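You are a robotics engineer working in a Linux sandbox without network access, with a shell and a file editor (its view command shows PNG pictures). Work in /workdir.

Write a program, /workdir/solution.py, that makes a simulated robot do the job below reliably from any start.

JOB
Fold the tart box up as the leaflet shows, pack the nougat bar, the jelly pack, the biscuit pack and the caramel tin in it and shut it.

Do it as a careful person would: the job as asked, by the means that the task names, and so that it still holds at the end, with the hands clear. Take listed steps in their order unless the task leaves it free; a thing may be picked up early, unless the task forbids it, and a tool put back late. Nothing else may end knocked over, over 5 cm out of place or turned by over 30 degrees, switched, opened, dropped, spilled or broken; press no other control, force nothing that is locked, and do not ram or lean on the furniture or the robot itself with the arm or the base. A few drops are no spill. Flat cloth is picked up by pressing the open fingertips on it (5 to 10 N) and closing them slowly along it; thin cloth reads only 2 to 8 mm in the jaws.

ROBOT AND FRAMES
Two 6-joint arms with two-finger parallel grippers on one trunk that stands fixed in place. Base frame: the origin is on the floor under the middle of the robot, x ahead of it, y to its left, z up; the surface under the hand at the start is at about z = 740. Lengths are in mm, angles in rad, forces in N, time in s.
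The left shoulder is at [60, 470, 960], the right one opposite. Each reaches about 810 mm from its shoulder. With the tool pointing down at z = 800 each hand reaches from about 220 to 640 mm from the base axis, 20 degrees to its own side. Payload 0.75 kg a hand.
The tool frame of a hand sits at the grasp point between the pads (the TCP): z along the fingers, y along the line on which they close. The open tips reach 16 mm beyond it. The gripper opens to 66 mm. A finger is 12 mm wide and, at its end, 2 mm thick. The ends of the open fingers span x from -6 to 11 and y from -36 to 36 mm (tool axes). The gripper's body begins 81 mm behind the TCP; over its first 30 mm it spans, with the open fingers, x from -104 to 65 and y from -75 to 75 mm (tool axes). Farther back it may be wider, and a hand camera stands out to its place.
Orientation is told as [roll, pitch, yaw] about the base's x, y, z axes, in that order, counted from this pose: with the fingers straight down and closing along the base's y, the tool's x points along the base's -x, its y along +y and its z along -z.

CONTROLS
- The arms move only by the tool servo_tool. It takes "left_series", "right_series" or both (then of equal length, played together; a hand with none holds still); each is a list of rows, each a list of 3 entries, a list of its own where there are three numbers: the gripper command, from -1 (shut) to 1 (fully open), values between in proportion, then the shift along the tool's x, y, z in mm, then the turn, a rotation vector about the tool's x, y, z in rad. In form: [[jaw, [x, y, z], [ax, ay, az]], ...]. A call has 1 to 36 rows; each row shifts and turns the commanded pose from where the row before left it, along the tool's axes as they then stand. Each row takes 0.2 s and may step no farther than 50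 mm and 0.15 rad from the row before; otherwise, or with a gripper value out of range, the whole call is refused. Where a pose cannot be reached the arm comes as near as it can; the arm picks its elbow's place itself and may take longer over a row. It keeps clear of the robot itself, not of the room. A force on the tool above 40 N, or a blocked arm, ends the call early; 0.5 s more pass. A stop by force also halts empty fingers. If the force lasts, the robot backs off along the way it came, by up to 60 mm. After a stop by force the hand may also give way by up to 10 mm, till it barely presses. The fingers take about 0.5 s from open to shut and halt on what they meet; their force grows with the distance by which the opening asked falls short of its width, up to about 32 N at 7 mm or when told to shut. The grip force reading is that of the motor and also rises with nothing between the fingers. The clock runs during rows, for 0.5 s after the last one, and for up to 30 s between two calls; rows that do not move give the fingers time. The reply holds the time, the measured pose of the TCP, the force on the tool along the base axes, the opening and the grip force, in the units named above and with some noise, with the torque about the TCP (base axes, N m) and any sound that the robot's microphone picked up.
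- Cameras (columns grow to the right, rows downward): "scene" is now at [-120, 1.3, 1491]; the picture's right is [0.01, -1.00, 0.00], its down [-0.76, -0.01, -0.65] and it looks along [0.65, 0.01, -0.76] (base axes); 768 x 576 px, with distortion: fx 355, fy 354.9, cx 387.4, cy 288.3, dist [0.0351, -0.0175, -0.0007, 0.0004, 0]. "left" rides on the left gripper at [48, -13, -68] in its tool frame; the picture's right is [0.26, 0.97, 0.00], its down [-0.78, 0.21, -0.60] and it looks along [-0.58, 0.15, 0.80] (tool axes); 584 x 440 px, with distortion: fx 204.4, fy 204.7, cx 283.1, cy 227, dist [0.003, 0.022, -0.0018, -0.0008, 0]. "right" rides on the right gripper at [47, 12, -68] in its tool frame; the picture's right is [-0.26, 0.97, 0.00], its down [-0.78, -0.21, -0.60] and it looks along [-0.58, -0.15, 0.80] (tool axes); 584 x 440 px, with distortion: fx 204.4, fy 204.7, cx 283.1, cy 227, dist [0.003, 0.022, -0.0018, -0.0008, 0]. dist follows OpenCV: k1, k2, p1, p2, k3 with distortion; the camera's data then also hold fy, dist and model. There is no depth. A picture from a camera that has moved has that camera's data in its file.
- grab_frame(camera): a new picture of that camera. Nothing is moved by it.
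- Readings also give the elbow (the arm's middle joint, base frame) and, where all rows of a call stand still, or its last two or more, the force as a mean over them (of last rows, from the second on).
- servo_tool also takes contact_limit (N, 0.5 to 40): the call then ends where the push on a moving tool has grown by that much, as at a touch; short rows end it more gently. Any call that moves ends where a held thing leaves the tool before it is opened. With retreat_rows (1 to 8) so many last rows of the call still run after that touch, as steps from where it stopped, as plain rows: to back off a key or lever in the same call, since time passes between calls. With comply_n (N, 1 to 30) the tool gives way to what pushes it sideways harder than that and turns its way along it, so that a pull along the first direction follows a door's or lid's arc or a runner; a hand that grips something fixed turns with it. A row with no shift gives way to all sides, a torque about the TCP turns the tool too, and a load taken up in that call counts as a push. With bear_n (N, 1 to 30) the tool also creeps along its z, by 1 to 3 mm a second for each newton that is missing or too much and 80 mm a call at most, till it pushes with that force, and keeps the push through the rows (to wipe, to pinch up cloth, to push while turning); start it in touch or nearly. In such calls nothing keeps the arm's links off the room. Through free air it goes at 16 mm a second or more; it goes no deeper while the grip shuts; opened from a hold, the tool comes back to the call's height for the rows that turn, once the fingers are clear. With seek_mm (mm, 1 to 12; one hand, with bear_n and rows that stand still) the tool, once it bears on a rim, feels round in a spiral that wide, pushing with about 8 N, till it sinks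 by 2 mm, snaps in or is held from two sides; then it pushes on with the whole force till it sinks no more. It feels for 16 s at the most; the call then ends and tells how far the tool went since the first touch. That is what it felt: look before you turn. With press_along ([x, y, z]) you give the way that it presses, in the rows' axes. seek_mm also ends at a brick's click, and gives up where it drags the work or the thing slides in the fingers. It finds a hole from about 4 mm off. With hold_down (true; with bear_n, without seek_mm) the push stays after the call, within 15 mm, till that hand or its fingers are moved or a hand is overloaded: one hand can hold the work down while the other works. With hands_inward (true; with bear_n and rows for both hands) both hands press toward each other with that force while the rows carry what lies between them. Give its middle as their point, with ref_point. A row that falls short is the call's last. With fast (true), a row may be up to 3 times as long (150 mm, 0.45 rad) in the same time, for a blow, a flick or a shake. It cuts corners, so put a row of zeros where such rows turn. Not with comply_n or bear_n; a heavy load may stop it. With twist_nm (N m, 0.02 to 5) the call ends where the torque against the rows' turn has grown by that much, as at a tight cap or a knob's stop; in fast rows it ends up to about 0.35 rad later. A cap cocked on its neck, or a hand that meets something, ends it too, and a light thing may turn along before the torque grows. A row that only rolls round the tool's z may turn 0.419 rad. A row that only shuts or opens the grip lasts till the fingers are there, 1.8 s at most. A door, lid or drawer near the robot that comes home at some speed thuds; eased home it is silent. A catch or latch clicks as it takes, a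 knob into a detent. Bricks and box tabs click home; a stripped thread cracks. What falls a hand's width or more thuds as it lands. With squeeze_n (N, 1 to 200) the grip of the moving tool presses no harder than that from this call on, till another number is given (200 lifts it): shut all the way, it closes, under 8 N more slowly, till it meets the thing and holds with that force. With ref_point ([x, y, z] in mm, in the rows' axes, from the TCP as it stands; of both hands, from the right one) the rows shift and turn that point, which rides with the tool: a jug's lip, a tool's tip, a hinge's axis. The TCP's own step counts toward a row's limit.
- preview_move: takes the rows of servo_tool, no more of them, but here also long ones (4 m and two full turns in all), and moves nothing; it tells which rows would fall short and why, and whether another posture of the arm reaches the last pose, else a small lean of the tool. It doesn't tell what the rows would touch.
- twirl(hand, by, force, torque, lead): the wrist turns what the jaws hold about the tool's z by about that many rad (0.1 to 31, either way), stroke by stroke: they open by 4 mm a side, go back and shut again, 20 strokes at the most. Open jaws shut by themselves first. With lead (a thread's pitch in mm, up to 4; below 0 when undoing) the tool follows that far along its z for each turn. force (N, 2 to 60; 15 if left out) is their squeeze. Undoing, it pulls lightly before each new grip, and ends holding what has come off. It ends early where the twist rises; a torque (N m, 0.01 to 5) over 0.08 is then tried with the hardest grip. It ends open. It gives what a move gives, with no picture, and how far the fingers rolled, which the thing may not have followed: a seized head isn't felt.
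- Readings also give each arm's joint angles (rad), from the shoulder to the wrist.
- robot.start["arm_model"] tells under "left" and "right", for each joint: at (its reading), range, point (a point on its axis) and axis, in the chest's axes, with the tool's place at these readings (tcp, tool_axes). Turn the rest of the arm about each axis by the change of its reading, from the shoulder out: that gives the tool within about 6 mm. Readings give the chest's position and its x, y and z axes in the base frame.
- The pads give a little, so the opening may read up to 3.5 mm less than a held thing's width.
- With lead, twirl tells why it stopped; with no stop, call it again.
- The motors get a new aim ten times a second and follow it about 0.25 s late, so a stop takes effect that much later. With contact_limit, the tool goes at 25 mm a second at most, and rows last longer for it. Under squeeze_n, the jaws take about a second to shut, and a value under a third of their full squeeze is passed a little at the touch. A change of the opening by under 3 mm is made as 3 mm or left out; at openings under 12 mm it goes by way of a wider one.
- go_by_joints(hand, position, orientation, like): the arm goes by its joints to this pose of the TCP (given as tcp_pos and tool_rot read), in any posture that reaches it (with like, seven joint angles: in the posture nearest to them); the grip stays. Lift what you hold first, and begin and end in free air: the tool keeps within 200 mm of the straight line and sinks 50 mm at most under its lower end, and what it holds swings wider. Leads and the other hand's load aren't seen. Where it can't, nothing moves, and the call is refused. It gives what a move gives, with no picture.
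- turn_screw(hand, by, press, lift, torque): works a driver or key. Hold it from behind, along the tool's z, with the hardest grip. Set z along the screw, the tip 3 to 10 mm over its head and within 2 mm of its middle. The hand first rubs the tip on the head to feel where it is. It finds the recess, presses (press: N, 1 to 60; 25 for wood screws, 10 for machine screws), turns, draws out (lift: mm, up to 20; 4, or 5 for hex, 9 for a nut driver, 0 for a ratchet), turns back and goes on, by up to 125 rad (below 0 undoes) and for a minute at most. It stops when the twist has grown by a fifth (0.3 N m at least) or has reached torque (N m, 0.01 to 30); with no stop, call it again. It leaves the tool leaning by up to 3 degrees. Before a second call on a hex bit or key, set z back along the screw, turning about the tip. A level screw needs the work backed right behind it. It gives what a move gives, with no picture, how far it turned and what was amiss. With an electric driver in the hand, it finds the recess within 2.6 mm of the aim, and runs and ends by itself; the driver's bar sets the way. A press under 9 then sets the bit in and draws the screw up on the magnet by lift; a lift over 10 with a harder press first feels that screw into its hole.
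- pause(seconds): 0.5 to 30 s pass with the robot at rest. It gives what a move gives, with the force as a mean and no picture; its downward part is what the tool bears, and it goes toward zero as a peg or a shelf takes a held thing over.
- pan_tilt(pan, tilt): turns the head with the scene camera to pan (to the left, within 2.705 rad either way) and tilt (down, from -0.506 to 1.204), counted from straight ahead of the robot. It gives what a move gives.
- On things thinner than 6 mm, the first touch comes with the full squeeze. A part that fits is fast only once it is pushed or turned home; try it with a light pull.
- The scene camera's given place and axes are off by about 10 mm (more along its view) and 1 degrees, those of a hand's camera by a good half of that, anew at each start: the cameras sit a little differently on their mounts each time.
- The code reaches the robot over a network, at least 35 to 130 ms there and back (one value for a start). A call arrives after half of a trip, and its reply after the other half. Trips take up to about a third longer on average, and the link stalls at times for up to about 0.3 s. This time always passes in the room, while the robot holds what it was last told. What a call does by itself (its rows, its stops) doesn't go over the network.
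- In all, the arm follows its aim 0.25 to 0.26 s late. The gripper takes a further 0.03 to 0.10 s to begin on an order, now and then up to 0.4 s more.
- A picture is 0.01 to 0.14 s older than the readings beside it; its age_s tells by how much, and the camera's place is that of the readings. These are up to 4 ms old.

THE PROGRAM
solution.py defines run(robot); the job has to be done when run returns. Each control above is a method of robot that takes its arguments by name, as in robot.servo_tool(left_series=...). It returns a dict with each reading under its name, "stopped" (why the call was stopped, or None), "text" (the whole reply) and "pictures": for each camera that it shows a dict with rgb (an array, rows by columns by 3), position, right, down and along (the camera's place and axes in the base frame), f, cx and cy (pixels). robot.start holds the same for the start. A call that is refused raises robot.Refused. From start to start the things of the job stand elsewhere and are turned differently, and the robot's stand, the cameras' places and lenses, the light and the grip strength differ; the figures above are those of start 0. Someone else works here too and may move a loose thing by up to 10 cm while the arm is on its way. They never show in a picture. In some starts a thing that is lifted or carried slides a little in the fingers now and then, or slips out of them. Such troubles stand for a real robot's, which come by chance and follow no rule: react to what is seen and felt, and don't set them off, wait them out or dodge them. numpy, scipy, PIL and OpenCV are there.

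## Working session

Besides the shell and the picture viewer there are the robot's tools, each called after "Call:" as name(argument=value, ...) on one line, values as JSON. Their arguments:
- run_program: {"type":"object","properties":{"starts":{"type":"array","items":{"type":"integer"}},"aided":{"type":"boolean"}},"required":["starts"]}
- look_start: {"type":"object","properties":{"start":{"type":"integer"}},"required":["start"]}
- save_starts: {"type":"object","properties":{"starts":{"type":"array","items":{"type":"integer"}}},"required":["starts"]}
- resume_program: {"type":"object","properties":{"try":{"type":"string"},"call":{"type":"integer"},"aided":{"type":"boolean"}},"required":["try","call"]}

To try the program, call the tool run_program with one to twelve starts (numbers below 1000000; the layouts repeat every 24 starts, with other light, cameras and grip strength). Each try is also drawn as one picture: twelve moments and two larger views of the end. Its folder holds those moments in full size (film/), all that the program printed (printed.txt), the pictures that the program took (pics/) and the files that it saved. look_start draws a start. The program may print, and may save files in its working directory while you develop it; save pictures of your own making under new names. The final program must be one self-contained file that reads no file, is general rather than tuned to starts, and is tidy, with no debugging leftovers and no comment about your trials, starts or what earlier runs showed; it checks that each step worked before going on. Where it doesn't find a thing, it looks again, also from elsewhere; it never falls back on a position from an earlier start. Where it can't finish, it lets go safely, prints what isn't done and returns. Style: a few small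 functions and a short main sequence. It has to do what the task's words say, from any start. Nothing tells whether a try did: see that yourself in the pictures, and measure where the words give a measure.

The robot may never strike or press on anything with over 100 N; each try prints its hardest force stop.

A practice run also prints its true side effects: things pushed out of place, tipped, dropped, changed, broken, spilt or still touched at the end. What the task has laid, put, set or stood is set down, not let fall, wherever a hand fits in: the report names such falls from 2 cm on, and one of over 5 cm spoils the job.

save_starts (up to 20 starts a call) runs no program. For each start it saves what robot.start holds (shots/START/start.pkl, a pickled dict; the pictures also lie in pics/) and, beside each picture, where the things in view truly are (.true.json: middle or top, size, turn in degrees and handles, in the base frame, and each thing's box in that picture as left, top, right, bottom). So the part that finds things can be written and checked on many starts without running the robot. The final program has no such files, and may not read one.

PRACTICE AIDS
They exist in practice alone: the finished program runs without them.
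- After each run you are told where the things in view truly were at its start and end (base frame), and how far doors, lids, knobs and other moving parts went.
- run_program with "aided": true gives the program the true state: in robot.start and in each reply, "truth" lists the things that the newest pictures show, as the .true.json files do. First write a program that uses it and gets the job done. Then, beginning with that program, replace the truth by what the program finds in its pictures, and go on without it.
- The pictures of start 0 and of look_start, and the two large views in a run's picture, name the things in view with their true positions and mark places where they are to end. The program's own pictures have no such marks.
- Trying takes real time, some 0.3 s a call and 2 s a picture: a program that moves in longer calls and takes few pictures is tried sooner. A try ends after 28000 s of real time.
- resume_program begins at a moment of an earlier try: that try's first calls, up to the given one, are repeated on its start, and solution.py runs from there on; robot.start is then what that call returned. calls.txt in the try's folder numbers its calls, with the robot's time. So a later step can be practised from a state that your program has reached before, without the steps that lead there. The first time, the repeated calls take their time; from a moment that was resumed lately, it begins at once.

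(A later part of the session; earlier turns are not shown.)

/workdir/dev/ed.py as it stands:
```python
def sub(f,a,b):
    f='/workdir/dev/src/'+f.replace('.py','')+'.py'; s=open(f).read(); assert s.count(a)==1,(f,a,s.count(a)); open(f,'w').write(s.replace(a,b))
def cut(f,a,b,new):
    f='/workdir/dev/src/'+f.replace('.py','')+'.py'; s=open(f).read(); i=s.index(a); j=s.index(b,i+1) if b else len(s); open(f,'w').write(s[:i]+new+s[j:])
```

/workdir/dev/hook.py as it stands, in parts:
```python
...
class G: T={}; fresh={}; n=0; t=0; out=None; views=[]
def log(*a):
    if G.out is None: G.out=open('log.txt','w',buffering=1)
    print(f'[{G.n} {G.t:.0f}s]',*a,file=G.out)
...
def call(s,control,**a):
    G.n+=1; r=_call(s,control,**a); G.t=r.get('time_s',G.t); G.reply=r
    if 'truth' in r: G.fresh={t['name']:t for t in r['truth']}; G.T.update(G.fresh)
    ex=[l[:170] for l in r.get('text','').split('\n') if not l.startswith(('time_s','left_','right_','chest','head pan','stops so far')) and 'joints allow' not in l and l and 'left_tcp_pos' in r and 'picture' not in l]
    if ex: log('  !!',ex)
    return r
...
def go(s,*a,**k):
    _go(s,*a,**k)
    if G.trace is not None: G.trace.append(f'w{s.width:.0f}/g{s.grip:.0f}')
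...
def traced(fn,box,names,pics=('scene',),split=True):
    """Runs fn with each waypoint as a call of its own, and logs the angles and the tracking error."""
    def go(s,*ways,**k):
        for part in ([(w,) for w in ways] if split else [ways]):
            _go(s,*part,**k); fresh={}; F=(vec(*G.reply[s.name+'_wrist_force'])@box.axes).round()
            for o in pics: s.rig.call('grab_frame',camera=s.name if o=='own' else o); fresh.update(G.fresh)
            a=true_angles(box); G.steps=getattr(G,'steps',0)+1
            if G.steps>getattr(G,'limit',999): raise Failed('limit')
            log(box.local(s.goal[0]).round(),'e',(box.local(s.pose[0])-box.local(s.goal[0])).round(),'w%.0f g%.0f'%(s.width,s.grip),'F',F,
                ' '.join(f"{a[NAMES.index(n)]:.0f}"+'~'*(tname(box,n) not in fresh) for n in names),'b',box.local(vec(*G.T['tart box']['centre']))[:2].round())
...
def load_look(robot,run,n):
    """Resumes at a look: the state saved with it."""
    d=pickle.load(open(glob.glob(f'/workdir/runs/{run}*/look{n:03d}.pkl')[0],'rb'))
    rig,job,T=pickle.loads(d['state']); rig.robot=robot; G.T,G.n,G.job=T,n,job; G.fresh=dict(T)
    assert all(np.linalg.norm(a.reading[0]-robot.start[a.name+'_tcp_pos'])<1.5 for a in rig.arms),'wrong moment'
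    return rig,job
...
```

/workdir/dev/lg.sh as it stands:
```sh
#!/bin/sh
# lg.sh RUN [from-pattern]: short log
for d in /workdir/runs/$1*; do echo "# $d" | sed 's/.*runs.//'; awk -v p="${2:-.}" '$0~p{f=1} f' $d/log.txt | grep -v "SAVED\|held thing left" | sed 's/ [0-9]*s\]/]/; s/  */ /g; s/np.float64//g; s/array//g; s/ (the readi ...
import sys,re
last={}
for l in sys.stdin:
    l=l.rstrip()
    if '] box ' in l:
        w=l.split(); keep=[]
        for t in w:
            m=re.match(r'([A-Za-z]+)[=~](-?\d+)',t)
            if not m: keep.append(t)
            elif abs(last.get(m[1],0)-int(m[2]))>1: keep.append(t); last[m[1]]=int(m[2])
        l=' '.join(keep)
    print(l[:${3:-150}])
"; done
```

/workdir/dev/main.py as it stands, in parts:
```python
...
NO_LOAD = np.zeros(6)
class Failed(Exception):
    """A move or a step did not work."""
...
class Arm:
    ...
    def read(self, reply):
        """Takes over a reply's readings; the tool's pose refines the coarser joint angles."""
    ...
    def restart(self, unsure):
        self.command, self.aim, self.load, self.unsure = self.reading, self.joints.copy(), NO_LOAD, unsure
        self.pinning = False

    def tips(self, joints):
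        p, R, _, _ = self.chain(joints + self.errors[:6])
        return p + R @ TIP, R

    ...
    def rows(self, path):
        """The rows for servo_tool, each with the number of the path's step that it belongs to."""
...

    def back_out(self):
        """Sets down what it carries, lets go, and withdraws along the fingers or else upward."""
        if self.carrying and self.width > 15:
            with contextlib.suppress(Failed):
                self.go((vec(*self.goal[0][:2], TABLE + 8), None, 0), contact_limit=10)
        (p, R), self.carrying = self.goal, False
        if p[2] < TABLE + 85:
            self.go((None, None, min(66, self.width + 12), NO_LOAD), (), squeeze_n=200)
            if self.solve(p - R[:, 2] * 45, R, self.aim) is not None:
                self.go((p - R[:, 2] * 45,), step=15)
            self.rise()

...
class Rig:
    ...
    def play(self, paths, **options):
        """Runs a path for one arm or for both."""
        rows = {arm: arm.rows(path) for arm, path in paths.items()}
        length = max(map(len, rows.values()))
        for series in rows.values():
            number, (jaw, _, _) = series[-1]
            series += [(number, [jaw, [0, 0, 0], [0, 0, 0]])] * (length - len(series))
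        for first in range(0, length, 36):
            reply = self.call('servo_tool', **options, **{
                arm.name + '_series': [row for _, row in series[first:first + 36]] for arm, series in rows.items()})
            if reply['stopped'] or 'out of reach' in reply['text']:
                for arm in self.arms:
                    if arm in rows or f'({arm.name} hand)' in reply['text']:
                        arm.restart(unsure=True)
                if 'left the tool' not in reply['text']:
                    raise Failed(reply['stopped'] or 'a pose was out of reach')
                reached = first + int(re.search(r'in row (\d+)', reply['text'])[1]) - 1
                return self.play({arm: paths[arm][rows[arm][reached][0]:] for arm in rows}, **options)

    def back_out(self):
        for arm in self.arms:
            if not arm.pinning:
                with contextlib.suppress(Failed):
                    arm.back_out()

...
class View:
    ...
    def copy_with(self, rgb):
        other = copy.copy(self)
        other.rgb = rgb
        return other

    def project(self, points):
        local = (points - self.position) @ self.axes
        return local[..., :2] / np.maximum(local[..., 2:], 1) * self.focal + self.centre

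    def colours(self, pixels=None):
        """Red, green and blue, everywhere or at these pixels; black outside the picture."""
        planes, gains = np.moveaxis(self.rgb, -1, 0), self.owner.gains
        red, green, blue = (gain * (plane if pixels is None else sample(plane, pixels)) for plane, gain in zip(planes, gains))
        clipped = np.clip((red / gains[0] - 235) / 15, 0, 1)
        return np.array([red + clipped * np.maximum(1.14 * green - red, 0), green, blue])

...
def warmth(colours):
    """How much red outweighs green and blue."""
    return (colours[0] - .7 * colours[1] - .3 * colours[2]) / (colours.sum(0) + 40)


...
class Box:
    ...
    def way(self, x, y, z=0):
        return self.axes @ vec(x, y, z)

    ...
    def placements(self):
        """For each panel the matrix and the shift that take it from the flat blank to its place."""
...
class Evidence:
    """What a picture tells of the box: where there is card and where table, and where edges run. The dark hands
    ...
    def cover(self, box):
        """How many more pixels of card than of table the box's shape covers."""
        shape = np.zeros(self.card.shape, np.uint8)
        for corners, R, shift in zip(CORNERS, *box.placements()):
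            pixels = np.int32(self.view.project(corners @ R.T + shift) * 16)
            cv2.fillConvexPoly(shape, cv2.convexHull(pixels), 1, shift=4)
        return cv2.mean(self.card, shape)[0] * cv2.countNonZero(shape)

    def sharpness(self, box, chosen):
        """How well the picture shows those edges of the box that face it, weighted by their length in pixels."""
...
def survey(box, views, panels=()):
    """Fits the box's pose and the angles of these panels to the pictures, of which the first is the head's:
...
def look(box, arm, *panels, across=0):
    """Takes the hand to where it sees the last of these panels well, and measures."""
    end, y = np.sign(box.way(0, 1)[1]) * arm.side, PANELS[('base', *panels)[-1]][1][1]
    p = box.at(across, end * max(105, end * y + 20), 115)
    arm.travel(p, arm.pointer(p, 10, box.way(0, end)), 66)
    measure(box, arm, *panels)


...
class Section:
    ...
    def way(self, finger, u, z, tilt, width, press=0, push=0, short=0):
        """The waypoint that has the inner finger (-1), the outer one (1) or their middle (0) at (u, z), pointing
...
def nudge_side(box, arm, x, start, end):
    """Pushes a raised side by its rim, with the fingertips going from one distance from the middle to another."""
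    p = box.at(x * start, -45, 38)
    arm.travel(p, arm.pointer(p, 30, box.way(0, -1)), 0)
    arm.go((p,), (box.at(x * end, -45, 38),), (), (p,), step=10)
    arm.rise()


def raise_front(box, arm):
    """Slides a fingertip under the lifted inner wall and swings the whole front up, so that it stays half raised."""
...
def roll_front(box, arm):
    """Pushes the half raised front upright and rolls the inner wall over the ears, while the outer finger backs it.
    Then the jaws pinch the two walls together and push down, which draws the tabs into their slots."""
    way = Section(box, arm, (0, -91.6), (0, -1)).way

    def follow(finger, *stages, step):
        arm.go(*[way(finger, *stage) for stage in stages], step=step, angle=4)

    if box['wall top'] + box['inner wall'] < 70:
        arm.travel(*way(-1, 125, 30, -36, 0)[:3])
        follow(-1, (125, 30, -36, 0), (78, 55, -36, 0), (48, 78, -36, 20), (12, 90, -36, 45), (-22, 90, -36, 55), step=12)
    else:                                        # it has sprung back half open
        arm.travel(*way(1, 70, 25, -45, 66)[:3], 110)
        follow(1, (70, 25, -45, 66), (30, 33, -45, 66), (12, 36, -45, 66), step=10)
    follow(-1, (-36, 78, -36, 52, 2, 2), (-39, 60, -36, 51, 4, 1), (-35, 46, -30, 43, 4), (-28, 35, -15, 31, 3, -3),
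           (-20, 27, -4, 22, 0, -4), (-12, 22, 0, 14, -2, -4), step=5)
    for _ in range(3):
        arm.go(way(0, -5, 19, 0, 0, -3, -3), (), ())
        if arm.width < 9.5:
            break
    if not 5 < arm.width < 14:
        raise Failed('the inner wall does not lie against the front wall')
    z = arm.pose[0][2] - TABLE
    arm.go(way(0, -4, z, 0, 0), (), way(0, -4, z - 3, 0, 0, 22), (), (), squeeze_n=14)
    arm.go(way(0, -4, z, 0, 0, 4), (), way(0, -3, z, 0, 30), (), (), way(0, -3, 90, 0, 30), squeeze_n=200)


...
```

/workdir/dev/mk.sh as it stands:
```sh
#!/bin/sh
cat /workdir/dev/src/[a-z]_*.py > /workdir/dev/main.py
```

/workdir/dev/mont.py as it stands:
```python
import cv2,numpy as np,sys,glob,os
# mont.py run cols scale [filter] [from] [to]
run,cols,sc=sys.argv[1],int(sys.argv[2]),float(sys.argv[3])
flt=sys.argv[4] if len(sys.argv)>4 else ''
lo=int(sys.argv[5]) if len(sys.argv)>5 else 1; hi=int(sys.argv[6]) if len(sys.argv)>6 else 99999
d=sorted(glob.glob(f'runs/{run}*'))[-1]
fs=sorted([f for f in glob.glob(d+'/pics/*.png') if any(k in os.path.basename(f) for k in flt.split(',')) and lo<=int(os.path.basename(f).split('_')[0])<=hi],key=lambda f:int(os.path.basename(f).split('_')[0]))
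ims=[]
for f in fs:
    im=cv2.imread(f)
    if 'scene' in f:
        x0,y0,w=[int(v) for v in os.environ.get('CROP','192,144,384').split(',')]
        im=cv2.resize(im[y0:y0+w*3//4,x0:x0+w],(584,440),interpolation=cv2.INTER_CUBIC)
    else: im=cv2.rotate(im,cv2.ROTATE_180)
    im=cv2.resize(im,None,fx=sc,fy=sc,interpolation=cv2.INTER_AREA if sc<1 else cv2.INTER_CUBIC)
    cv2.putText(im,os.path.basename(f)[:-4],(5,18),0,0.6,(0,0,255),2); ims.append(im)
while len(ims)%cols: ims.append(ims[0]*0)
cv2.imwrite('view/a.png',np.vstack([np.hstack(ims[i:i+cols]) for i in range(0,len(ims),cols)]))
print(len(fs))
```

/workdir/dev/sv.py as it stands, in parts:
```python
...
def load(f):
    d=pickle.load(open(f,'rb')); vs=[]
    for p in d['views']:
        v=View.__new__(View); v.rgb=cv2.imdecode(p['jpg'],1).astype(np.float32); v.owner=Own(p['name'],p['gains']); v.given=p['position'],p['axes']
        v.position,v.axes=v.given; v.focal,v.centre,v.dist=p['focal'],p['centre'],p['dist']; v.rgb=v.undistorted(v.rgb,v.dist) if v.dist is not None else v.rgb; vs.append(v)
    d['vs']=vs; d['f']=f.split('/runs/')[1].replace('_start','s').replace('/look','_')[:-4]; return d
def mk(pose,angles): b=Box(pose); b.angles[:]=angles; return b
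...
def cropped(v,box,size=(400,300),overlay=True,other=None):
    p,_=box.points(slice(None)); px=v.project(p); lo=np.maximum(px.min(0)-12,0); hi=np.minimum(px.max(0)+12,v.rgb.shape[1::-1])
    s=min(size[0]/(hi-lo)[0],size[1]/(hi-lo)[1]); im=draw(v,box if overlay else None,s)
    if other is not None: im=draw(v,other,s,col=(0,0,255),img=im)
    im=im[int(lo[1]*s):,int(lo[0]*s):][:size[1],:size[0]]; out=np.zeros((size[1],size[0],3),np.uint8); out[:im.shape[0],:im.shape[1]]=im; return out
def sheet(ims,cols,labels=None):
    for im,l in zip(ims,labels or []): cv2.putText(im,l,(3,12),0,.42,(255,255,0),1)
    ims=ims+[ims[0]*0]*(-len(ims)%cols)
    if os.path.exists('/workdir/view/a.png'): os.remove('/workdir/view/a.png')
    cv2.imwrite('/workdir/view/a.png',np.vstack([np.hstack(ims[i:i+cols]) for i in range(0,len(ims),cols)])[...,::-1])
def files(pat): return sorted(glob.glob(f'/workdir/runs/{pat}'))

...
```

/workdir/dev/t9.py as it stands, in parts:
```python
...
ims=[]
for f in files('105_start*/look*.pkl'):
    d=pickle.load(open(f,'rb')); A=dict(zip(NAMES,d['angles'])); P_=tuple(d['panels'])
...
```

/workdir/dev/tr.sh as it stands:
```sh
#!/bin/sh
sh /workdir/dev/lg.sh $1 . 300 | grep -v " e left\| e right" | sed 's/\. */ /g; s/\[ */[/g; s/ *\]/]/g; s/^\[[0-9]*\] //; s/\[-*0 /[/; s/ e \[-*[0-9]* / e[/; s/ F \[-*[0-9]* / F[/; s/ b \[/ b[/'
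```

```bash
cd /workdir; cat > solution.py <<'EOF'
import sys; sys.path.insert(0,'/workdir/dev')
from hook import *
def run(robot):
    for r,n in (('117_start11',324),('117_start12',330),('117_start10',314)):
        try: rig,job=load_look(robot,r,n); break
        except (AssertionError,IndexError): pass
    box=job.box; arm=job.front; N=['front wall','wall top','inner wall']
    raise_front(box,arm); look(box,arm,'inner wall','front wall')
    if box['front wall']<18: return
    for x in (1,-1): nudge_side(box,arm,x,118,91)
    look(box,arm,'near side','far side')
    for k in range(2):
        try: traced(lambda:roll_front(box,arm),box,N,pics=('scene',))
        except Failed as e: log(e); rig.back_out()
        look(box,arm,'inner wall','front wall')
        if box['front wall']>80: break
EOF
python3 -c "import solution"; ls runs | grep ^117
```

```text
117_start10
117_start11
117_start12
117_start8
117_start9
```

Call:
resume_program(try="117_start10", call=314, aided=true)

```text
start 10: the program ran to its end; ended at 746 s after 97 calls; force stops 0; side effects: none; picture: runs/127_start10/film.png
truly, at the start (base frame, mm): tart box middle [451.0, 57.0, 741.0], turned 174.0 degrees; nougat bar middle [430.0, 361.0, 749.0], turned -80.0 degrees; tart box inside top [450.0, 55.0, 743.0], turned 174.0 degrees; jelly pack middle [586.0, 295.0, 749.0], turned 179.0 degrees; biscuit pack middle [676.0, -292.0, 749.0], turned -151.0 degrees; caramel tin middle [402.0, -385.0, 749.0], turned -108.0 degrees; tart box right lid wing middle [325.0, -163.0, 741.0], turned to 0.0 degrees (shut 90.0, open 0.0); tart box right back ear middle [327.0, -47.0, 741.0], turned to 0.0 degrees (shut 90.0, open 0.0); tart box lid middle [426.0, -171.0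, 741.0], turned to 0.0 degrees (shut 90.0, open 0.0); tart box right front ear middle [352.0, 186.0, 741.0], turned to -0.0 degrees (shut 90.0, open 0.0); tart box back wall middle [438.0, -60.0, 741.0], turned to -0.0 degrees (shut 90.0, open 0.0); tart box right side middle [339.0, 69.0, 741.0], turned to 0.0 degrees (shut 90.0, open 0.0); tart box lid flap middle [415.0, -278.0, 741.0], turned to 0.0 degrees (shut 90.0, open 0.0); tart box front wall middle [463.0, 174.0, 741.0], turned to -0.0 degrees (shut 90.0, open 0.0); tart box wall top middle [466.0, 202.0, 741.0], turned to -0.0 degrees (shut 90.0, open 0.0); tart box inner wall middle [469.0, 231.0, 741.0], turned to 0.0 degrees (shut 90.0, open 0.0)
truly, at the end (base frame, mm): tart box middle [414.0, 11.0, 742.0], turned 180.0 degrees; nougat bar middle [432.0, 376.0, 749.0], turned -78.0 degrees; tart box inside top [414.0, 10.0, 743.0], turned 180.0 degrees; jelly pack middle [488.0, 478.0, 749.0], turned -161.0 degrees; biscuit pack middle [482.0, -485.0, 749.0], turned -170.0 degrees; caramel tin middle [402.0, -385.0, 749.0], turned -108.0 degrees; tart box left front ear middle [471.0, 100.0, 766.0], turned to 89.3 degrees (shut 90.0, open 0.0); tart box right front ear middle [356.0, 101.0, 768.0], turned to 87.0 degrees (shut 90.0, open 0.0); tart box front wall middle [414.0, 127.0, 751.0], turned to 20.8 degrees (shut 90.0, open 0.0); tart box left side middle [499.0, 11.0, 767.0], turned to 91.5 degrees (shut 90.0, open 0.0); tart box inner wall middle [414.0, 143.0, 790.0], turned to 34.5 degrees (shut 90.0, open 0.0); tart box right side middle [326.0, 12.0, 767.0], turned to 88.3 degrees (shut 90.0, open 0.0); tart box wall top middle [414.0, 151.0, 763.0], turned to 56.4 degrees (shut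 90.0, open 0.0); tart box left back ear middle [471.0, -75.0, 766.0], turned to 94.1 degrees (shut 90.0, open 0.0); tart box right back ear middle [354.0, -77.0, 768.0], turned to 89.2 degrees (shut 90.0, open 0.0); tart box back wall middle [413.0, -106.0, 742.0], turned to -0.0 degrees (shut 90.0, open 0.0)
truly, parts that move: tart box right lid wing turns from 90 (shut) to 0 (open) degrees: 0 at the start, 0 to 0.1 on the way, 0.1 at the end; tart box right back ear turns from 90 (shut) to 0 (open) degrees: 0 at the start, -30.5 to 151.6 on the way, 89.2 at the end; tart box lid turns from 90 (shut) to 0 (open) degrees: 0 at the start, -0.1 to 0 on the way, 0 at the end; tart box right front ear turns from 90 (shut) to 0 (open) degrees: -0 at the start, -30.6 to 147.7 on the way, 87 at the end; tart box back wall turns from 90 (shut) to 0 (open) degrees: -0 at the start, -1.1 to 0.5 on the way, -0 at the end; tart box right side turns from 90 (shut) to 0 (open) degrees: 0 at the start, 0 to 147.4 on the way, 88.3 at the end; tart box lid flap turns from 90 (shut) to 0 (open) degrees: 0 at the start, 0 to 0 on the way, 0 at the end; tart box front wall turns from 90 (shut) to 0 (open) degrees: -0 at the start, -0.1 to 90.5 on the way, 20.8 at the end
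```

```bash
cd /workdir; sh dev/tr.sh 127 | cut -c1-90
```

```text
127_start10
see 416 84 269 fw33 iw8
see 415 84 269 ns86 fs90
[-217 30] e[2 -1] w0 g26 F[-2 3] 32 1 10 b[-2 2]
[-170 55] e[-0 2] w0 g26 F[-2 -3] 36 2 11 b[-2 2]
[-148 72] e[1 1] w20 g0 F[-2 -5] 56 3 12 b[-2 2]
[-122 77] e[-1 0] w45 g0 F[-5 3] 77 5 14 b[-2 2]
[-92 74] e[-5 -2] w54 g0 F[-7 3] 90 11 21 b[-2 2]
[-77 63] e[-1 -0] w51 g0 F[-8 4] 90 34 25 b[-2 2]
[-73 45] e[1 3] w52 g2 F[-7 10] 90 54 25 b[-2 2]
[-75 35] e[-1 2] w43 g1 F[-5 9] 90 69 35 b[-2 2]
[-79 31] e[-2 1] w30 g2 F[-3 7] 90 98 33 b[-2 2]
[-83 26] e[-1 5] w21 g3 F[-4 7] 90 98 51 b[-2 1]
[-87 22] e[0 9] w17 g19 F[-4 9] 90 98 59 b[-1 1]
[-87 19] e[1 12] w17 g33 F[-5 15] 90 97 61 b[-0 2]
[-87 19] e[1 12] w17 g33 F[-4 15] 90 97 61 b[-0 2]
[-87 19] e[1 12] w17 g32 F[-5 16] 90 97 61 b[-0 2]
[-87 19] e[1 12] w17 g33 F[-4 14] 90 97 61 b[-0 2]
[-87 19] e[1 12] w17 g33 F[-4 15] 90 97 61 b[-0 2]
[-87 19] e[1 12] w17 g33 F[-3 15] 90 97 61 b[-0 2]
[-87 19] e[1 12] w17 g33 F[-4 15] 89 97 62 b[-0 2]
[-87 19] e[1 12] w16 g32 F[-4 15] 89 97 62 b[-0 2]
[-87 19] e[1 12] w16 g33 F[-4 14] 89 97 62 b[-0 2]
the inner wall does not lie against the front wall
see 416 82 270 fw52 wt38(57) iw56(35)
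[-138 48] e[1 -1] w66 g0 F[-1 2] 52 57 35 b[-3 3]
[-98 56] e[3 0] w66 g0 F[-2 2] 52 57 35 b[-3 4]
[-80 59] e[3 -1] w66 g0 F[-4 3] 53 57 35 b[-4 21]
[-77 63] e[4 -2] w53 g0 F[-1 -5] 57 57 35 b[-5 29]
[-73 45] e[3 -2] w53 g0 F[-4 6] 32 77 43 b[-3 48]
[-75 35] e[3 3] w43 g2 F[-6 12] 31 81 45 b[-3 50]
[-79 31] e[1 7] w31 g0 F[-8 16] 24 89 40 b[-2 54]
[-83 26] e[-5 -0] w22 g0 F[-7 4] 0 89 49 b[-2 54]
[-87 22] e[-6 1] w14 g0 F[-7 2] 5 69 40 b[-2 62]
[-87 19] e[-3 0] w0 g24 F[0 3] 19 58 35 b[-2 63]
[-87 19] e[-2 -0] w0 g24 F[6 -4] 20 58 35 b[-2 63]
[-87 19] e[-2 -0] w0 g24 F[5 -5] 20 58 35 b[-2 63]
the inner wall does not lie against the front wall
see 417 14 270 fw25(21) wt31(56) iw51(34)
```

```bash
cd /workdir; grep -n "inner wall does\|see\|!!" runs/127_start10/log.txt | cut -c1-90; ls runs/127_start10/pics | grep png | tr '\n' ' '; CROP=270,200,220 python3 dev/mont.py 127 4 0.6 scene,left 372 395
```

```text
1:[320 654s] see 416 84 269   fw33 iw8
2:[329 673s] see 415 84 269   ns86 fs90
11:[347 692s]   !! ['stopped in row 4 (left hand): the held thing left the tool; the comma
13:[350 695s]   !! ['stopped in row 3 (left hand): the held thing left the tool; the comma
25:[372 706s] the inner wall does not lie against the front wall
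27:[380 716s] see 416 82 270   fw52 wt38(57) iw56(35)
41:[405 739s] the inner wall does not lie against the front wall
43:[411 746s] see 417 14 270   fw25(21) wt31(56) iw51(34)
360_left.png 365_scene.png 366_left.png 374_scene.png 375_left.png 378_scene.png 380_scene.png 382_scene.png 384_scene.png 386_scene.png 388_scene.png 390_scene.png 392_scene.png 395_scene.png 398_scene.png 400_scene.png 402_scene.png 404_scene.png 406_scene.png 408_scene.png 410_scene.png 412_scene.png 414_scene.png 416_scene.png 418_scene.png 425_scene.png 426_left.png 429_scene.png 431_scene.png 433_scene.png 435_scene.png 437_scene.png 439_scene.png 441_scene.png 443_scene.png 445_scene.png 447_scene.png 449_scene.png 451_scene.png 456_scene.png 457_left.png 11
```

View /workdir/view/a.png

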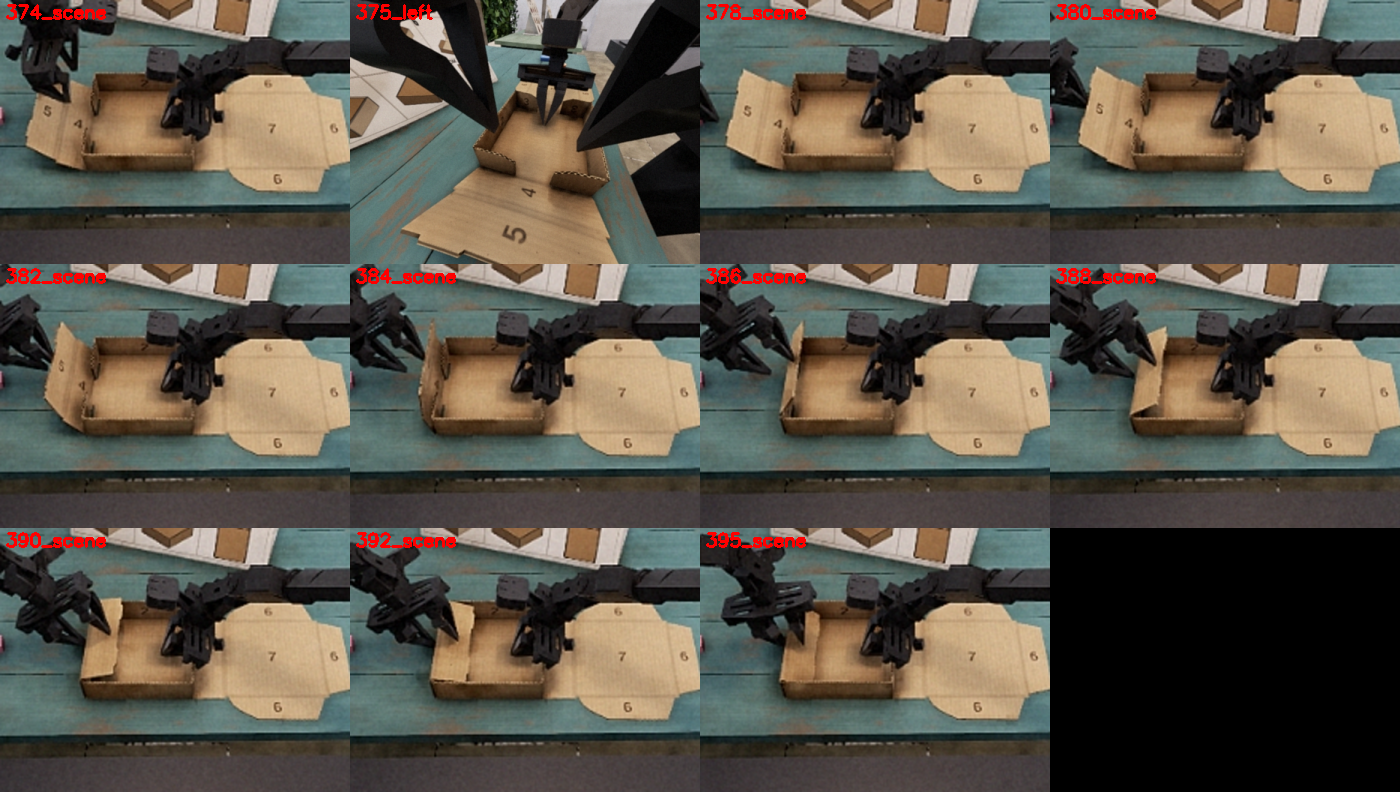

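```bash
cd /workdir; CROP=270,200,220 python3 dev/mont.py 127 3 0.7 scene,left 418 435; sed -n 26,27p runs/127_start10/log.txt | cut -c1-200
```

```text
7
[378 716s]   e left [ 0. -1. -1.]
[380 716s] see 416 82 270   fw52 wt38(57) iw56(35)
```

View /workdir/view/a.png

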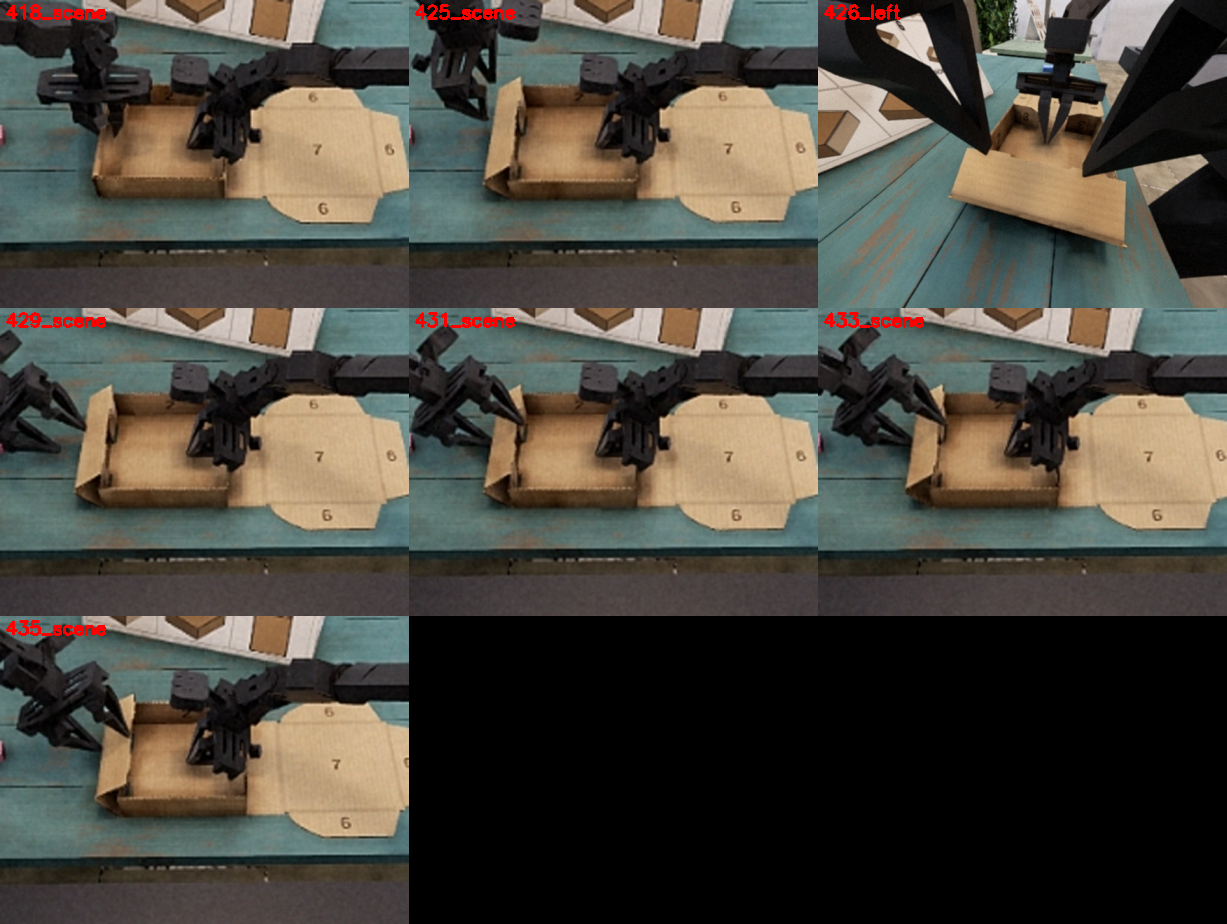

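```bash
cd /workdir/dev; cat > t12.py <<'EOF'
import sys
from sv import *
for f in files(sys.argv[1]):
    d=pickle.load(open(f,'rb')); rig,job,T=pickle.loads(d['state'])
    for a in rig.arms:
        if a.pinning: print(f[-22:-4],a.name,np.round(a.force),np.round(a.reading[0],1),np.round(a.command[0]-a.reading[0]),a.width)
EOF
python3 t12.py '127*/look*'; python3 t12.py '117_start10/look3[0-6]*'; grep -h "held thing" ../runs/127*/log.txt | head -1; grep -n "held thing" ../runs/117_start10/log.txt | cut -c1-40 | tr '\n' ' '
```

```text
27_start10/look320 right [ 2.  2. 23.] [416.4  37.3 760.2] [-15. -21. -48.] 3.2
27_start10/look329 right [-0.  1. 24.] [416.   37.3 760.2] [-14. -21. -48.] 3.2
27_start10/look380 right [ 0.  1. -0.] [415.9  38.1 761.5] [-14. -21. -50.] 3.1
27_start10/look411 right [-0. -0. -0.] [415.6  37.9 760.9] [-14. -21. -49.] 3.1
17_start10/look301 right [ 2.  4. 23.] [416.5  37.7 760.3] [-15. -21. -49.] 3.2
17_start10/look314 right [ 1.  2. 24.] [416.4  37.3 760.2] [-15. -21. -48.] 3.2
17_start10/look323 right [-0.  2. 24.] [416.1  37.5 760.2] [-14. -21. -48.] 3.2
17_start10/look341 right [ 0.  2. 24.] [416.3  37.2 760.2] [-14. -20. -48.] 3.2
17_start10/look352 right [ 0.  2. 24.] [416.3  37.1 760.2] [-14. -20. -48.] 3.2
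17_start10/look361 right [-0.  1. 24.] [416.3  37.1 760.2] [-14. -20. -48.] 3.2
[347 692s]   !! ['stopped in row 4 (left hand): the held thing left the tool; the commanded pose is now the measured one']
```

```bash
cd /workdir/dev; python3 t12.py '117_start12/look3[1-9]*' | cut -c1-80; python3 t12.py '117_start11/look3[3-7]*' | cut -c1-80;  grep -h "!!" ../runs/117_start1[12]/log.txt | cut -c1-200 | head -8; python3 t12.py '117_start8/look1[0-9]*' | cut -c1-60 | head -12;  grep -h "!!" ../runs/117_start8/log.txt | cut -c1-100 | head -4
```

```text
17_start12/look317 right [-0.  2. 24.] [402.4  41.1 755.1] [-13. -22. -48.] 5.2
17_start12/look330 right [-0. -0. 26.] [402.6  40.7 755.1] [-14. -21. -48.] 5.2
17_start12/look343 right [-1. -0. -0.] [403.1  40.7 755.4] [-14. -21. -48.] 4.9
17_start12/look352 right [ 1.  0. -0.] [403.2  40.8 755.5] [-14. -22. -48.] 4.9
17_start12/look366 right [-1. -1.  1.] [403.1  40.7 755.4] [-14. -21. -48.] 4.9
17_start12/look379 right [ 0.  0. -0.] [403.1  40.7 755.4] [-14. -21. -48.] 4.9
17_start12/look388 right [0. 0. 0.] [403.3  40.6 755.4] [-14. -21. -48.] 4.9
17_start12/look399 right [ 0. -0.  1.] [403.1  40.6 755.4] [-14. -21. -48.] 4.9
17_start11/look337 right [-1.  1. 25.] [414.5  41.6 760. ] [-13. -19. -47.] 3.9
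17_start11/look346 right [-0.  1. 24.] [414.1  41.8 760. ] [-13. -20. -47.] 3.9
17_start11/look364 right [-1.  2. 25.] [412.6  43.2 760. ] [-12. -21. -47.] 3.9
17_start11/look376 right [-1.  2. 24.] [412.4  43.3 760. ] [-11. -21. -47.] 3.9
[335 661s]   !! ['stopped in row 3 (left hand): the force on the tool passed its limit at 40 N (the readings are from after the stop); the commanded pose is now the measured one']
[391 780s]   !! ['stopped in row 2 (left hand): the force on the tool passed its limit at 40 N (the readings are from after the stop); the commanded pose is now the measured one']
[407 806s]   !! ['left hand out of reach, approached as far as the arm can: row 2 (row 2: the arm would meet the other arm; short by 4.0 mm and 0.035 rad)']
[409 808s]   !! ['left hand out of reach, approached as far as the arm can: row 1 (row 1: the arm would meet the other arm; short by 34.0 mm and 0.035 rad)']
[410 809s]   !! ['left hand out of reach, approached as far as the arm can: row 1 (row 1: the arm would meet the other arm; short by 18.0 mm and 0.035 rad)']
[411 809s]   !! ['left hand out of reach, approached as far as the arm can: row 1 (row 1: the arm would meet the other arm; short by 19.0 mm and 0.035 rad)']
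[412 811s]   !! ['left hand out of reach, approached as far as the arm can: row 1 (row 1: the arm would meet the other arm; short by 19.0 mm and 0.035 rad)']
[413 812s]   !! ['left hand out of reach, approached as far as the arm can: row 1 (row 1: the arm would meet the other arm; short by 17.0 mm and 0.035 rad)']
117_start8/look128 right [ 2.  2. 26.] [427.  -86.7 761.6] [
117_start8/look141 right [ 0. -1. 28.] [427.1 -87.  761.6] [
117_start8/look154 right [-0. -2. 28.] [428.6 -88.5 761.7] [
117_start8/look164 right [-0. -2. 28.] [428.6 -88.5 761.8] [
117_start8/look178 right [-1. -1.  2.] [429.4 -88.7 762.3] [
117_start8/look190 right [-0. -1.  1.] [429.4 -88.7 762.3] [
[170 303s]   !! ['stopped in row 2 (left hand): the held thing left the tool; the commanded pose is 
[279 486s]   !! ["left hand out of reach, approached as far as the arm can: row 7 (row 7: the arm wo
[287 499s]   !! ["left hand out of reach, approached as far as the arm can: row 5 (row 5: the arm wo
[295 511s]   !! ["left hand out of reach, approached as far as the arm can: row 5 (row 5: the arm wo
```

```bash
cd /workdir/dev; cat > e21.py <<'EOF'
from ed import *
cut('b_arm',"        for first in range(0, length, 36):","    def back_out(self):\n        for arm in self.arms:",'''        for first in range(0, length, 36):
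            resting = {arm: arm.reading for arm in self.arms if arm not in rows}
            reply = self.call('servo_tool', **options, **{
                arm.name + '_series': [row for _, row in series[first:first + 36]] for arm, series in rows.items()})
            if reply['stopped'] or 'out of reach' in reply['text']:
                for arm in self.arms:
                    if arm in rows or f'({arm.name} hand)' in reply['text']:
                        arm.restart(unsure=True)
                for arm, reading in resting.items():
                    if reply['stopped']:
                        arm.take_up_again(reading)
                if 'left the tool' not in reply['text']:
                    raise Failed(reply['stopped'] or 'a pose was out of reach')
                reached = first + int(re.search(r'in row (\\d+)', reply['text'])[1]) - 1
                return self.play({arm: paths[arm][rows[arm][reached][0]:] for arm in rows}, **options)

''')
sub('b_arm',"    def tips(self, joints):",'''    def take_up_again(self, reading):
        """A stop of the other arm makes this one slack as well, with its command set to where it was read."""
        self.command, load, self.load = reading, self.load, NO_LOAD
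        if not self.unsure:
            self.go((None, None, None, load))

    def tips(self, joints):''')
cut('g_moves',"    follow(-1, (-36, 78, -36, 52, 2, 2)","    if not 5 < arm.width < 14:",'''    follow(-1, (-36, 80, -36, 52, 2, 2), (-42, 60, -36, 54, 4, 1), (-39, 43, -30, 47, 4), (-32, 31, -15, 35, 3, -3),
           (-23, 22, -4, 25, 1, -4), (-14, 18, 0, 16, -2, -4), step=5)
    for tried in range(4):
        if tried:                                # the tabs drag on the base: grip lower, and twist so as to lift them
            follow(0, (-13, 22, 4, 29), (-13, 10, 4, 29, 8), (-13, 10, 4, 29), (-10, 10, 4, 0, 0, -4), (-9, 11, 4, 0, 0, -4), step=5)
        arm.go(way(0, -5, 14, -4, 0, -4, -4), (), (), way(0, -5, 14, 0, 0, -4, -4), (), angle=2)
        if not 9.5 < arm.width < 28:
            break
''')
EOF
python3 e21.py; sh mk.sh; cd ..; cat > solution.py <<'EOF'
import sys; sys.path.insert(0,'/workdir/dev')
from hook import *
def run(robot):
    for r,n in (('127_start10',329),('117_start11',324),('117_start12',330)):
        try: rig,job=load_look(robot,r,n); break
        except (AssertionError,IndexError): pass
    box=job.box; arm=job.front; N=['front wall','wall top','inner wall']
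    if box['front wall']<18:
        raise_front(box,arm); look(box,arm,'inner wall','front wall')
        if box['front wall']<18: return
        for x in (1,-1): nudge_side(box,arm,x,118,91)
        look(box,arm,'near side','far side')
    for k in range(2):
        try: traced(lambda:roll_front(box,arm),box,N,pics=('scene',))
        except Failed as e: log(e); rig.back_out()
        look(box,arm,'inner wall','front wall'); log(job.back.force)
        if box['front wall']>80: break
EOF
python3 -c "import solution"
```

```text
(no output)
```

Call:
resume_program(try="127_start10", call=329, aided=true)

```text
start 10: the program ran to its end; ended at 733 s after 83 calls; force stops 0; side effects: tart box is still touched; picture: runs/128_start10/film.png
truly, at the start (base frame, mm): tart box middle [451.0, 57.0, 741.0], turned 174.0 degrees; nougat bar middle [430.0, 361.0, 749.0], turned -80.0 degrees; tart box inside top [450.0, 55.0, 743.0], turned 174.0 degrees; jelly pack middle [586.0, 295.0, 749.0], turned 179.0 degrees; biscuit pack middle [676.0, -292.0, 749.0], turned -151.0 degrees; caramel tin middle [402.0, -385.0, 749.0], turned -108.0 degrees; tart box right lid wing middle [325.0, -163.0, 741.0], turned to 0.0 degrees (shut 90.0, open 0.0); tart box right back ear middle [327.0, -47.0, 741.0], turned to 0.0 degrees (shut 90.0, open 0.0); tart box lid middle [426.0, -171.0, 741.0], turned to 0.0 degrees (shut 90.0, open 0.0); tart box right front ear middle [352.0, 186.0, 741.0], turned to -0.0 degrees (shut 90.0, open 0.0); tart box back wall middle [438.0, -60.0, 741.0], turned to -0.0 degrees (shut 90.0, open 0.0); tart box right side middle [339.0, 69.0, 741.0], turned to 0.0 degrees (shut 90.0, open 0.0); tart box lid flap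 middle [415.0, -278.0, 741.0], turned to 0.0 degrees (shut 90.0, open 0.0); tart box front wall middle [463.0, 174.0, 741.0], turned to -0.0 degrees (shut 90.0, open 0.0); tart box wall top middle [466.0, 202.0, 741.0], turned to -0.0 degrees (shut 90.0, open 0.0); tart box inner wall middle [469.0, 231.0, 741.0], turned to 0.0 degrees (shut 90.0, open 0.0)
truly, at the end (base frame, mm): tart box middle [411.0, 79.0, 741.0], turned 179.0 degrees; nougat bar middle [432.0, 376.0, 749.0], turned -78.0 degrees; tart box inside top [411.0, 78.0, 743.0], turned 179.0 degrees; jelly pack middle [488.0, 478.0, 749.0], turned -161.0 degrees; biscuit pack middle [482.0, -485.0, 749.0], turned -170.0 degrees; caramel tin middle [402.0, -385.0, 749.0], turned -108.0 degrees; tart box left back ear middle [467.0, -8.0, 766.0], turned to 94.4 degrees (shut 90.0, open 0.0); tart box right back ear middle [351.0, -8.0, 768.0], turned to 89.5 degrees (shut 90.0, open 0.0); tart box back wall middle [409.0, -38.0, 742.0], turned to 0.1 degrees (shut 90.0, open 0.0); tart box wall top middle [413.0, 168.0, 793.0], turned to 80.0 degrees (shut 90.0, open 0.0); tart box left side middle [497.0, 78.0, 767.0], turned to 91.5 degrees (shut 90.0, open 0.0); tart box right side middle [324.0, 81.0, 767.0], turned to 88.8 degrees (shut 90.0, open 0.0); tart box front wall middle [413.0, 171.0, 767.0], turned to 89.5 degrees (shut 90.0, open 0.0); tart box inner wall middle [413.0, 164.0, 769.0], turned to 99.1 degrees (shut 90.0, open 0.0); tart box lid middle [407.0, -150.0, 742.0], turned to -0.2 degrees (shut 90.0, open 0.0); tart box left lid wing middle [509.0, -155.0, 742.0], turned to 0.1 degrees (shut 90.0, open 0.0)
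truly, parts that move: tart box right lid wing turns from 90 (shut) to 0 (open) degrees: 0 at the start, 0 to 0 on the way, 0 at the end; tart box right back ear turns from 90 (shut) to 0 (open) degrees: 0 at the start, 0 to 89.6 on the way, 89.5 at the end; tart box lid turns from 90 (shut) to 0 (open) degrees: 0 at the start, -0.2 to 0 on the way, -0.2 at the end; tart box right front ear turns from 90 (shut) to 0 (open) degrees: -0 at the start, -0 to 90.5 on the way, 89.6 at the end; tart box back wall turns from 90 (shut) to 0 (open) degrees: -0 at the start, -0 to 1.1 on the way, 0.1 at the end; tart box right side turns from 90 (shut) to 0 (open) degrees: 0 at the start, 0 to 90.1 on the way, 88.8 at the end; tart box lid flap turns from 90 (shut) to 0 (open) degrees: 0 at the start, 0 to 0 on the way, 0 at the end; tart box front wall turns from 90 (shut) to 0 (open) degrees: -0 at the start, -0 to 90.5 on the way, 89.5 at the end
```

```bash
cd /workdir; sh dev/tr.sh 128 | cut -c1-90 | uniq | tail -n +6 | head -60
```

```text
[-92 74] e[-4 -2] w54 g0 F[-7 3] 90 12 21 b[-2 2]
[-77 65] e[-2 -1] w51 g0 F[-9 5] 90 31 25 b[-2 2]
[-71 44] e[0 3] w55 g3 F[-7 10] 90 55 25 b[-2 2]
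[-73 31] e[-0 2] w47 g1 F[-5 8] 90 70 38 b[-2 3]
[-77 26] e[-3 0] w36 g1 F[-5 6] 90 97 36 b[-2 3]
[35 5] e[0 2] w3 g0 F[-14 20] 90 98 53 b[-2 2]
[-81 21] e[-3 -0] w25 g2 F[7 7] 90 98 59 b[-2 2]
[-86 18] e[2 4] w20 g20 F[-1 1] 89 97 63 b[-2 2]
[-87 14] e[1 8] w17 g22 F[9 -1] 89 84 81 b[-2 3]
[-87 14] e[2 8] w16 g21 F[-1 10] 89 83 83 b[-2 3]
[-87 14] e[2 8] w16 g21 F[-1 9] 89 83 83 b[-2 3]
[-87 14] e[2 9] w16 g21 F[-4 8] 89 83 83 b[-2 3]
[-87 14] e[2 9] w16 g21 F[-4 7] 89 83 84 b[-2 3]
[-79 22] e[-2 3] w29 g1 F[-6 4] 88 84 66 b[-2 3]
[-79 10] e[-1 -1] w29 g1 F[-2 4] 89 89 69 b[-2 3]
[-79 10] e[-1 -3] w29 g2 F[-2 -1] 88 88 69 b[-2 3]
[-82 10] e[-6 -2] w9 g33 F[3 -8] 90 71 110 b[-2 4]
[-83 11] e[-5 -3] w9 g33 F[0 -10] 90 71 110 b[-2 4]
[-87 14] e[-1 -6] w8 g33 F[15 -13] 90 68 112 b[-3 4]
[-87 14] e[-1 -4] w8 g33 F[6 -14] 90 68 112 b[-4 4]
[-87 14] e[-1 -3] w8 g33 F[10 -14] 90 68 112 b[-3 3]
[-87 14] e[-1 -2] w8 g32 F[-3 -5] 90 70 110 b[-3 4]
[-87 14] e[-1 -3] w8 g33 F[-0 -4] 90 71 110 b[-3 4]
[-88 11] e[0 -2] w8 g14 F[-2 -2] 90 71 109 b[-4 4]
[-88 11] e[0 -3] w8 g14 F[5 -10] 90 71 109 b[-4 4]
[-88 8] e[1 -1] w9 g15 F[1 21] 90 80 100 b[-4 4]
[-88 8] e[1 -2] w9 g14 F[0 21] 90 80 100 b[-4 4]
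[-88 8] e[0 -2] w9 g15 F[1 21] 90 80 100 b[-4 4]
[-88 11] e[1 -3] w8 g33 F[0 -12] 90 80 100 b[-4 4]
[-88 11] e[1 -3] w8 g33 F[-2 -11] 90 80 100 b[-4 4]
[-89 11] e[-1 1] w30 g0 F[7 -4] 90 80 99 b[-4 5]
[-89 11] e[-1 0] w30 g0 F[0 2] 90 80 99 b[-4 5]
[-89 90] e[1 -0] w30 g0 F[-1 -5] 90 80 99 b[-4 5]
see 415 82 269 fw88 iw96(99)
[4 0, 5 1, 22 8]
```

```bash
cd /workdir/dev; cat > t11.py <<'EOF'
from sv import *
ims=[]
for f in ('117_start9/look306.pkl',):
    d=load(files(f)[0]); P_=d['panels']; T=mk(d['pose'],d['angles']); b=mk(*d['before']); main.survey(b,d['vs'],P_); print(P_,b.pose-T.pose,[b[n] for n in P_])
    for v in d['vs']:
        e=Evidence(v); ims+=[cropped(v,T,(600,400),other=b),cropped(v.copy_with(np.dstack([e.card*120+128]*3)),T,(600,400),overlay=False)]
        print(e.cover(T),e.cover(b))
sheet(ims,2)
EOF
python3 t11.py
```

```text
('near front ear', 'near side') [ 0.2 -0.1 -0.1] [np.float64(-48.17382835952726), np.float64(80.36026045430364)]
14669.0 14622.0
54614.0 54987.0
```

View /workdir/view/a.png

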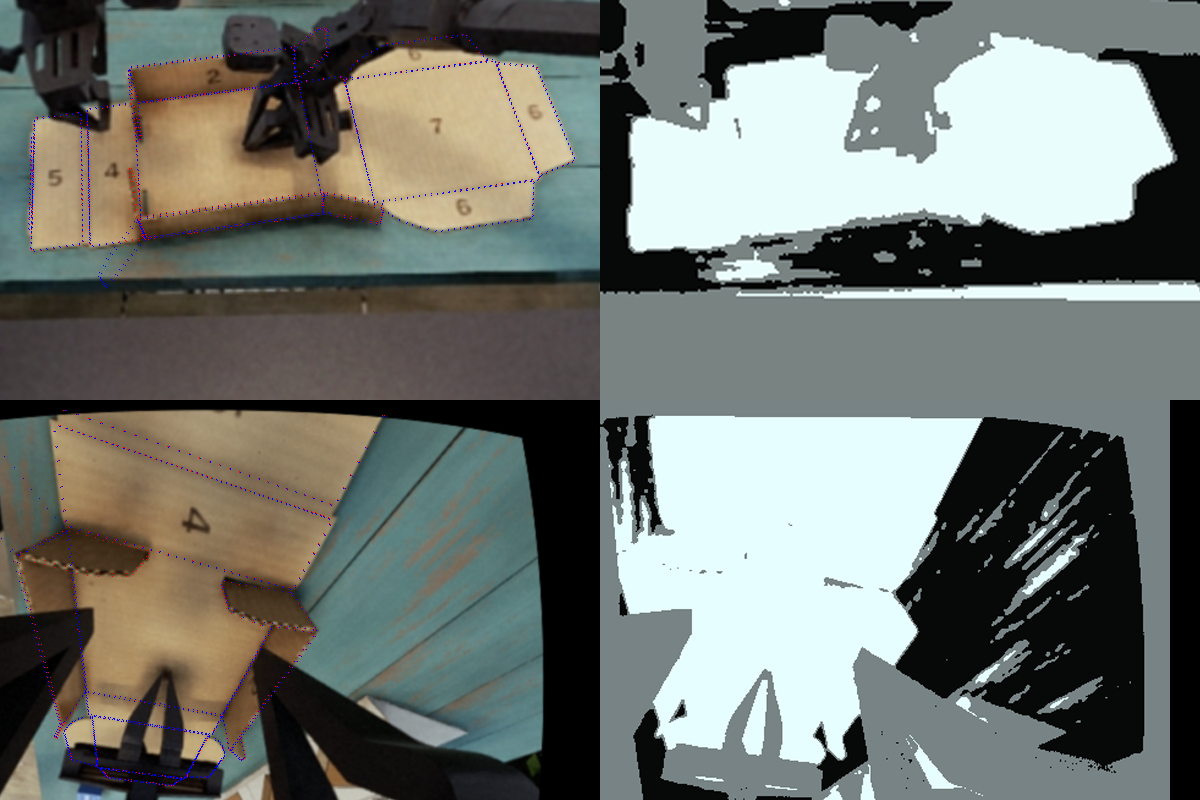

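```bash
cd /workdir/dev; cat > t13.py <<'EOF'
from sv import *
d=load(files('117_start9/look306.pkl')[0]); T=mk(d['pose'],d['angles']); ev=[Evidence(v) for v in d['vs']]; ch=OWNERS==NAMES.index('near front ear')
for a in (-48,-30,0,40,79,82,85,88,91):
    T['near front ear']=a; print(a,[(round(e.cover(T)),round(3*e.sharpness(T,ch))) for e in ev])
# colour statistics: inside the true shape against outside it
R=[]
for f in files('117_start*/look*')[::9]+files('105_start*/look*')[::9]:
    d=load(f)
    if d['tilt'] or d['angles'][NAMES.index('lid')]>20: continue
    T=mk(d['pose'],d['angles'])
    for v in d['vs']:
        e=Evidence(v); sh=np.zeros(e.card.shape,np.uint8)
        for c,Rr,s in zip(CORNERS,*T.placements()): cv2.fillConvexPoly(sh,cv2.convexHull(np.int32(v.project(c@Rr.T+s)*16)),1,shift=4)
        k=np.ones((7,7)); ins=cv2.erode(sh,k)>0; out=(cv2.dilate(sh,np.ones((61,61)))>0)&(cv2.dilate(sh,k)==0)
        c=v.colours(); w=warmth(c); y=(c[0]-c[2])/(c.sum(0)+40); m=e.card>0
        if (m&out).sum()>100: R.append([v.owner.name=='scene',*np.percentile(w[m&ins],[2,10,50]),*np.percentile(w[m&out],[50,90]),*np.percentile(y[m&ins],[2,10,50]),*np.percentile(y[m&out],[50,90])])
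R=np.array(R); np.set_printoptions(precision=3)
for k in (0,1): print(np.percentile(R[R[:,0]==k,1:],[10,50,90],axis=0))
EOF
python3 t13.py
```

```text
-48 [(14625, 16), (55063, -6)]
-30 [(14587, -16), (54547, -38)]
0 [(14673, 13), (53694, -73)]
40 [(14669, -39), (54714, -50)]
79 [(14669, 46), (54614, 58)]
82 [(14669, 67), (54614, 142)]
85 [(14669, 71), (54614, 291)]
88 [(14669, 53), (54614, 127)]
91 [(14669, 50), (54614, -48)]
[[0.042 0.05  0.064 0.032 0.054 0.086 0.097 0.115 0.06  0.081]
 [0.057 0.064 0.08  0.044 0.085 0.103 0.112 0.138 0.073 0.125]
 [0.075 0.081 0.104 0.118 0.163 0.126 0.136 0.168 0.113 0.25 ]]
[[0.033 0.037 0.046 0.045 0.072 0.068 0.076 0.092 0.062 0.097]
 [0.048 0.061 0.068 0.061 0.109 0.088 0.1   0.122 0.087 0.148]
 [0.065 0.072 0.1   0.076 0.167 0.111 0.122 0.158 0.115 0.221]]
```

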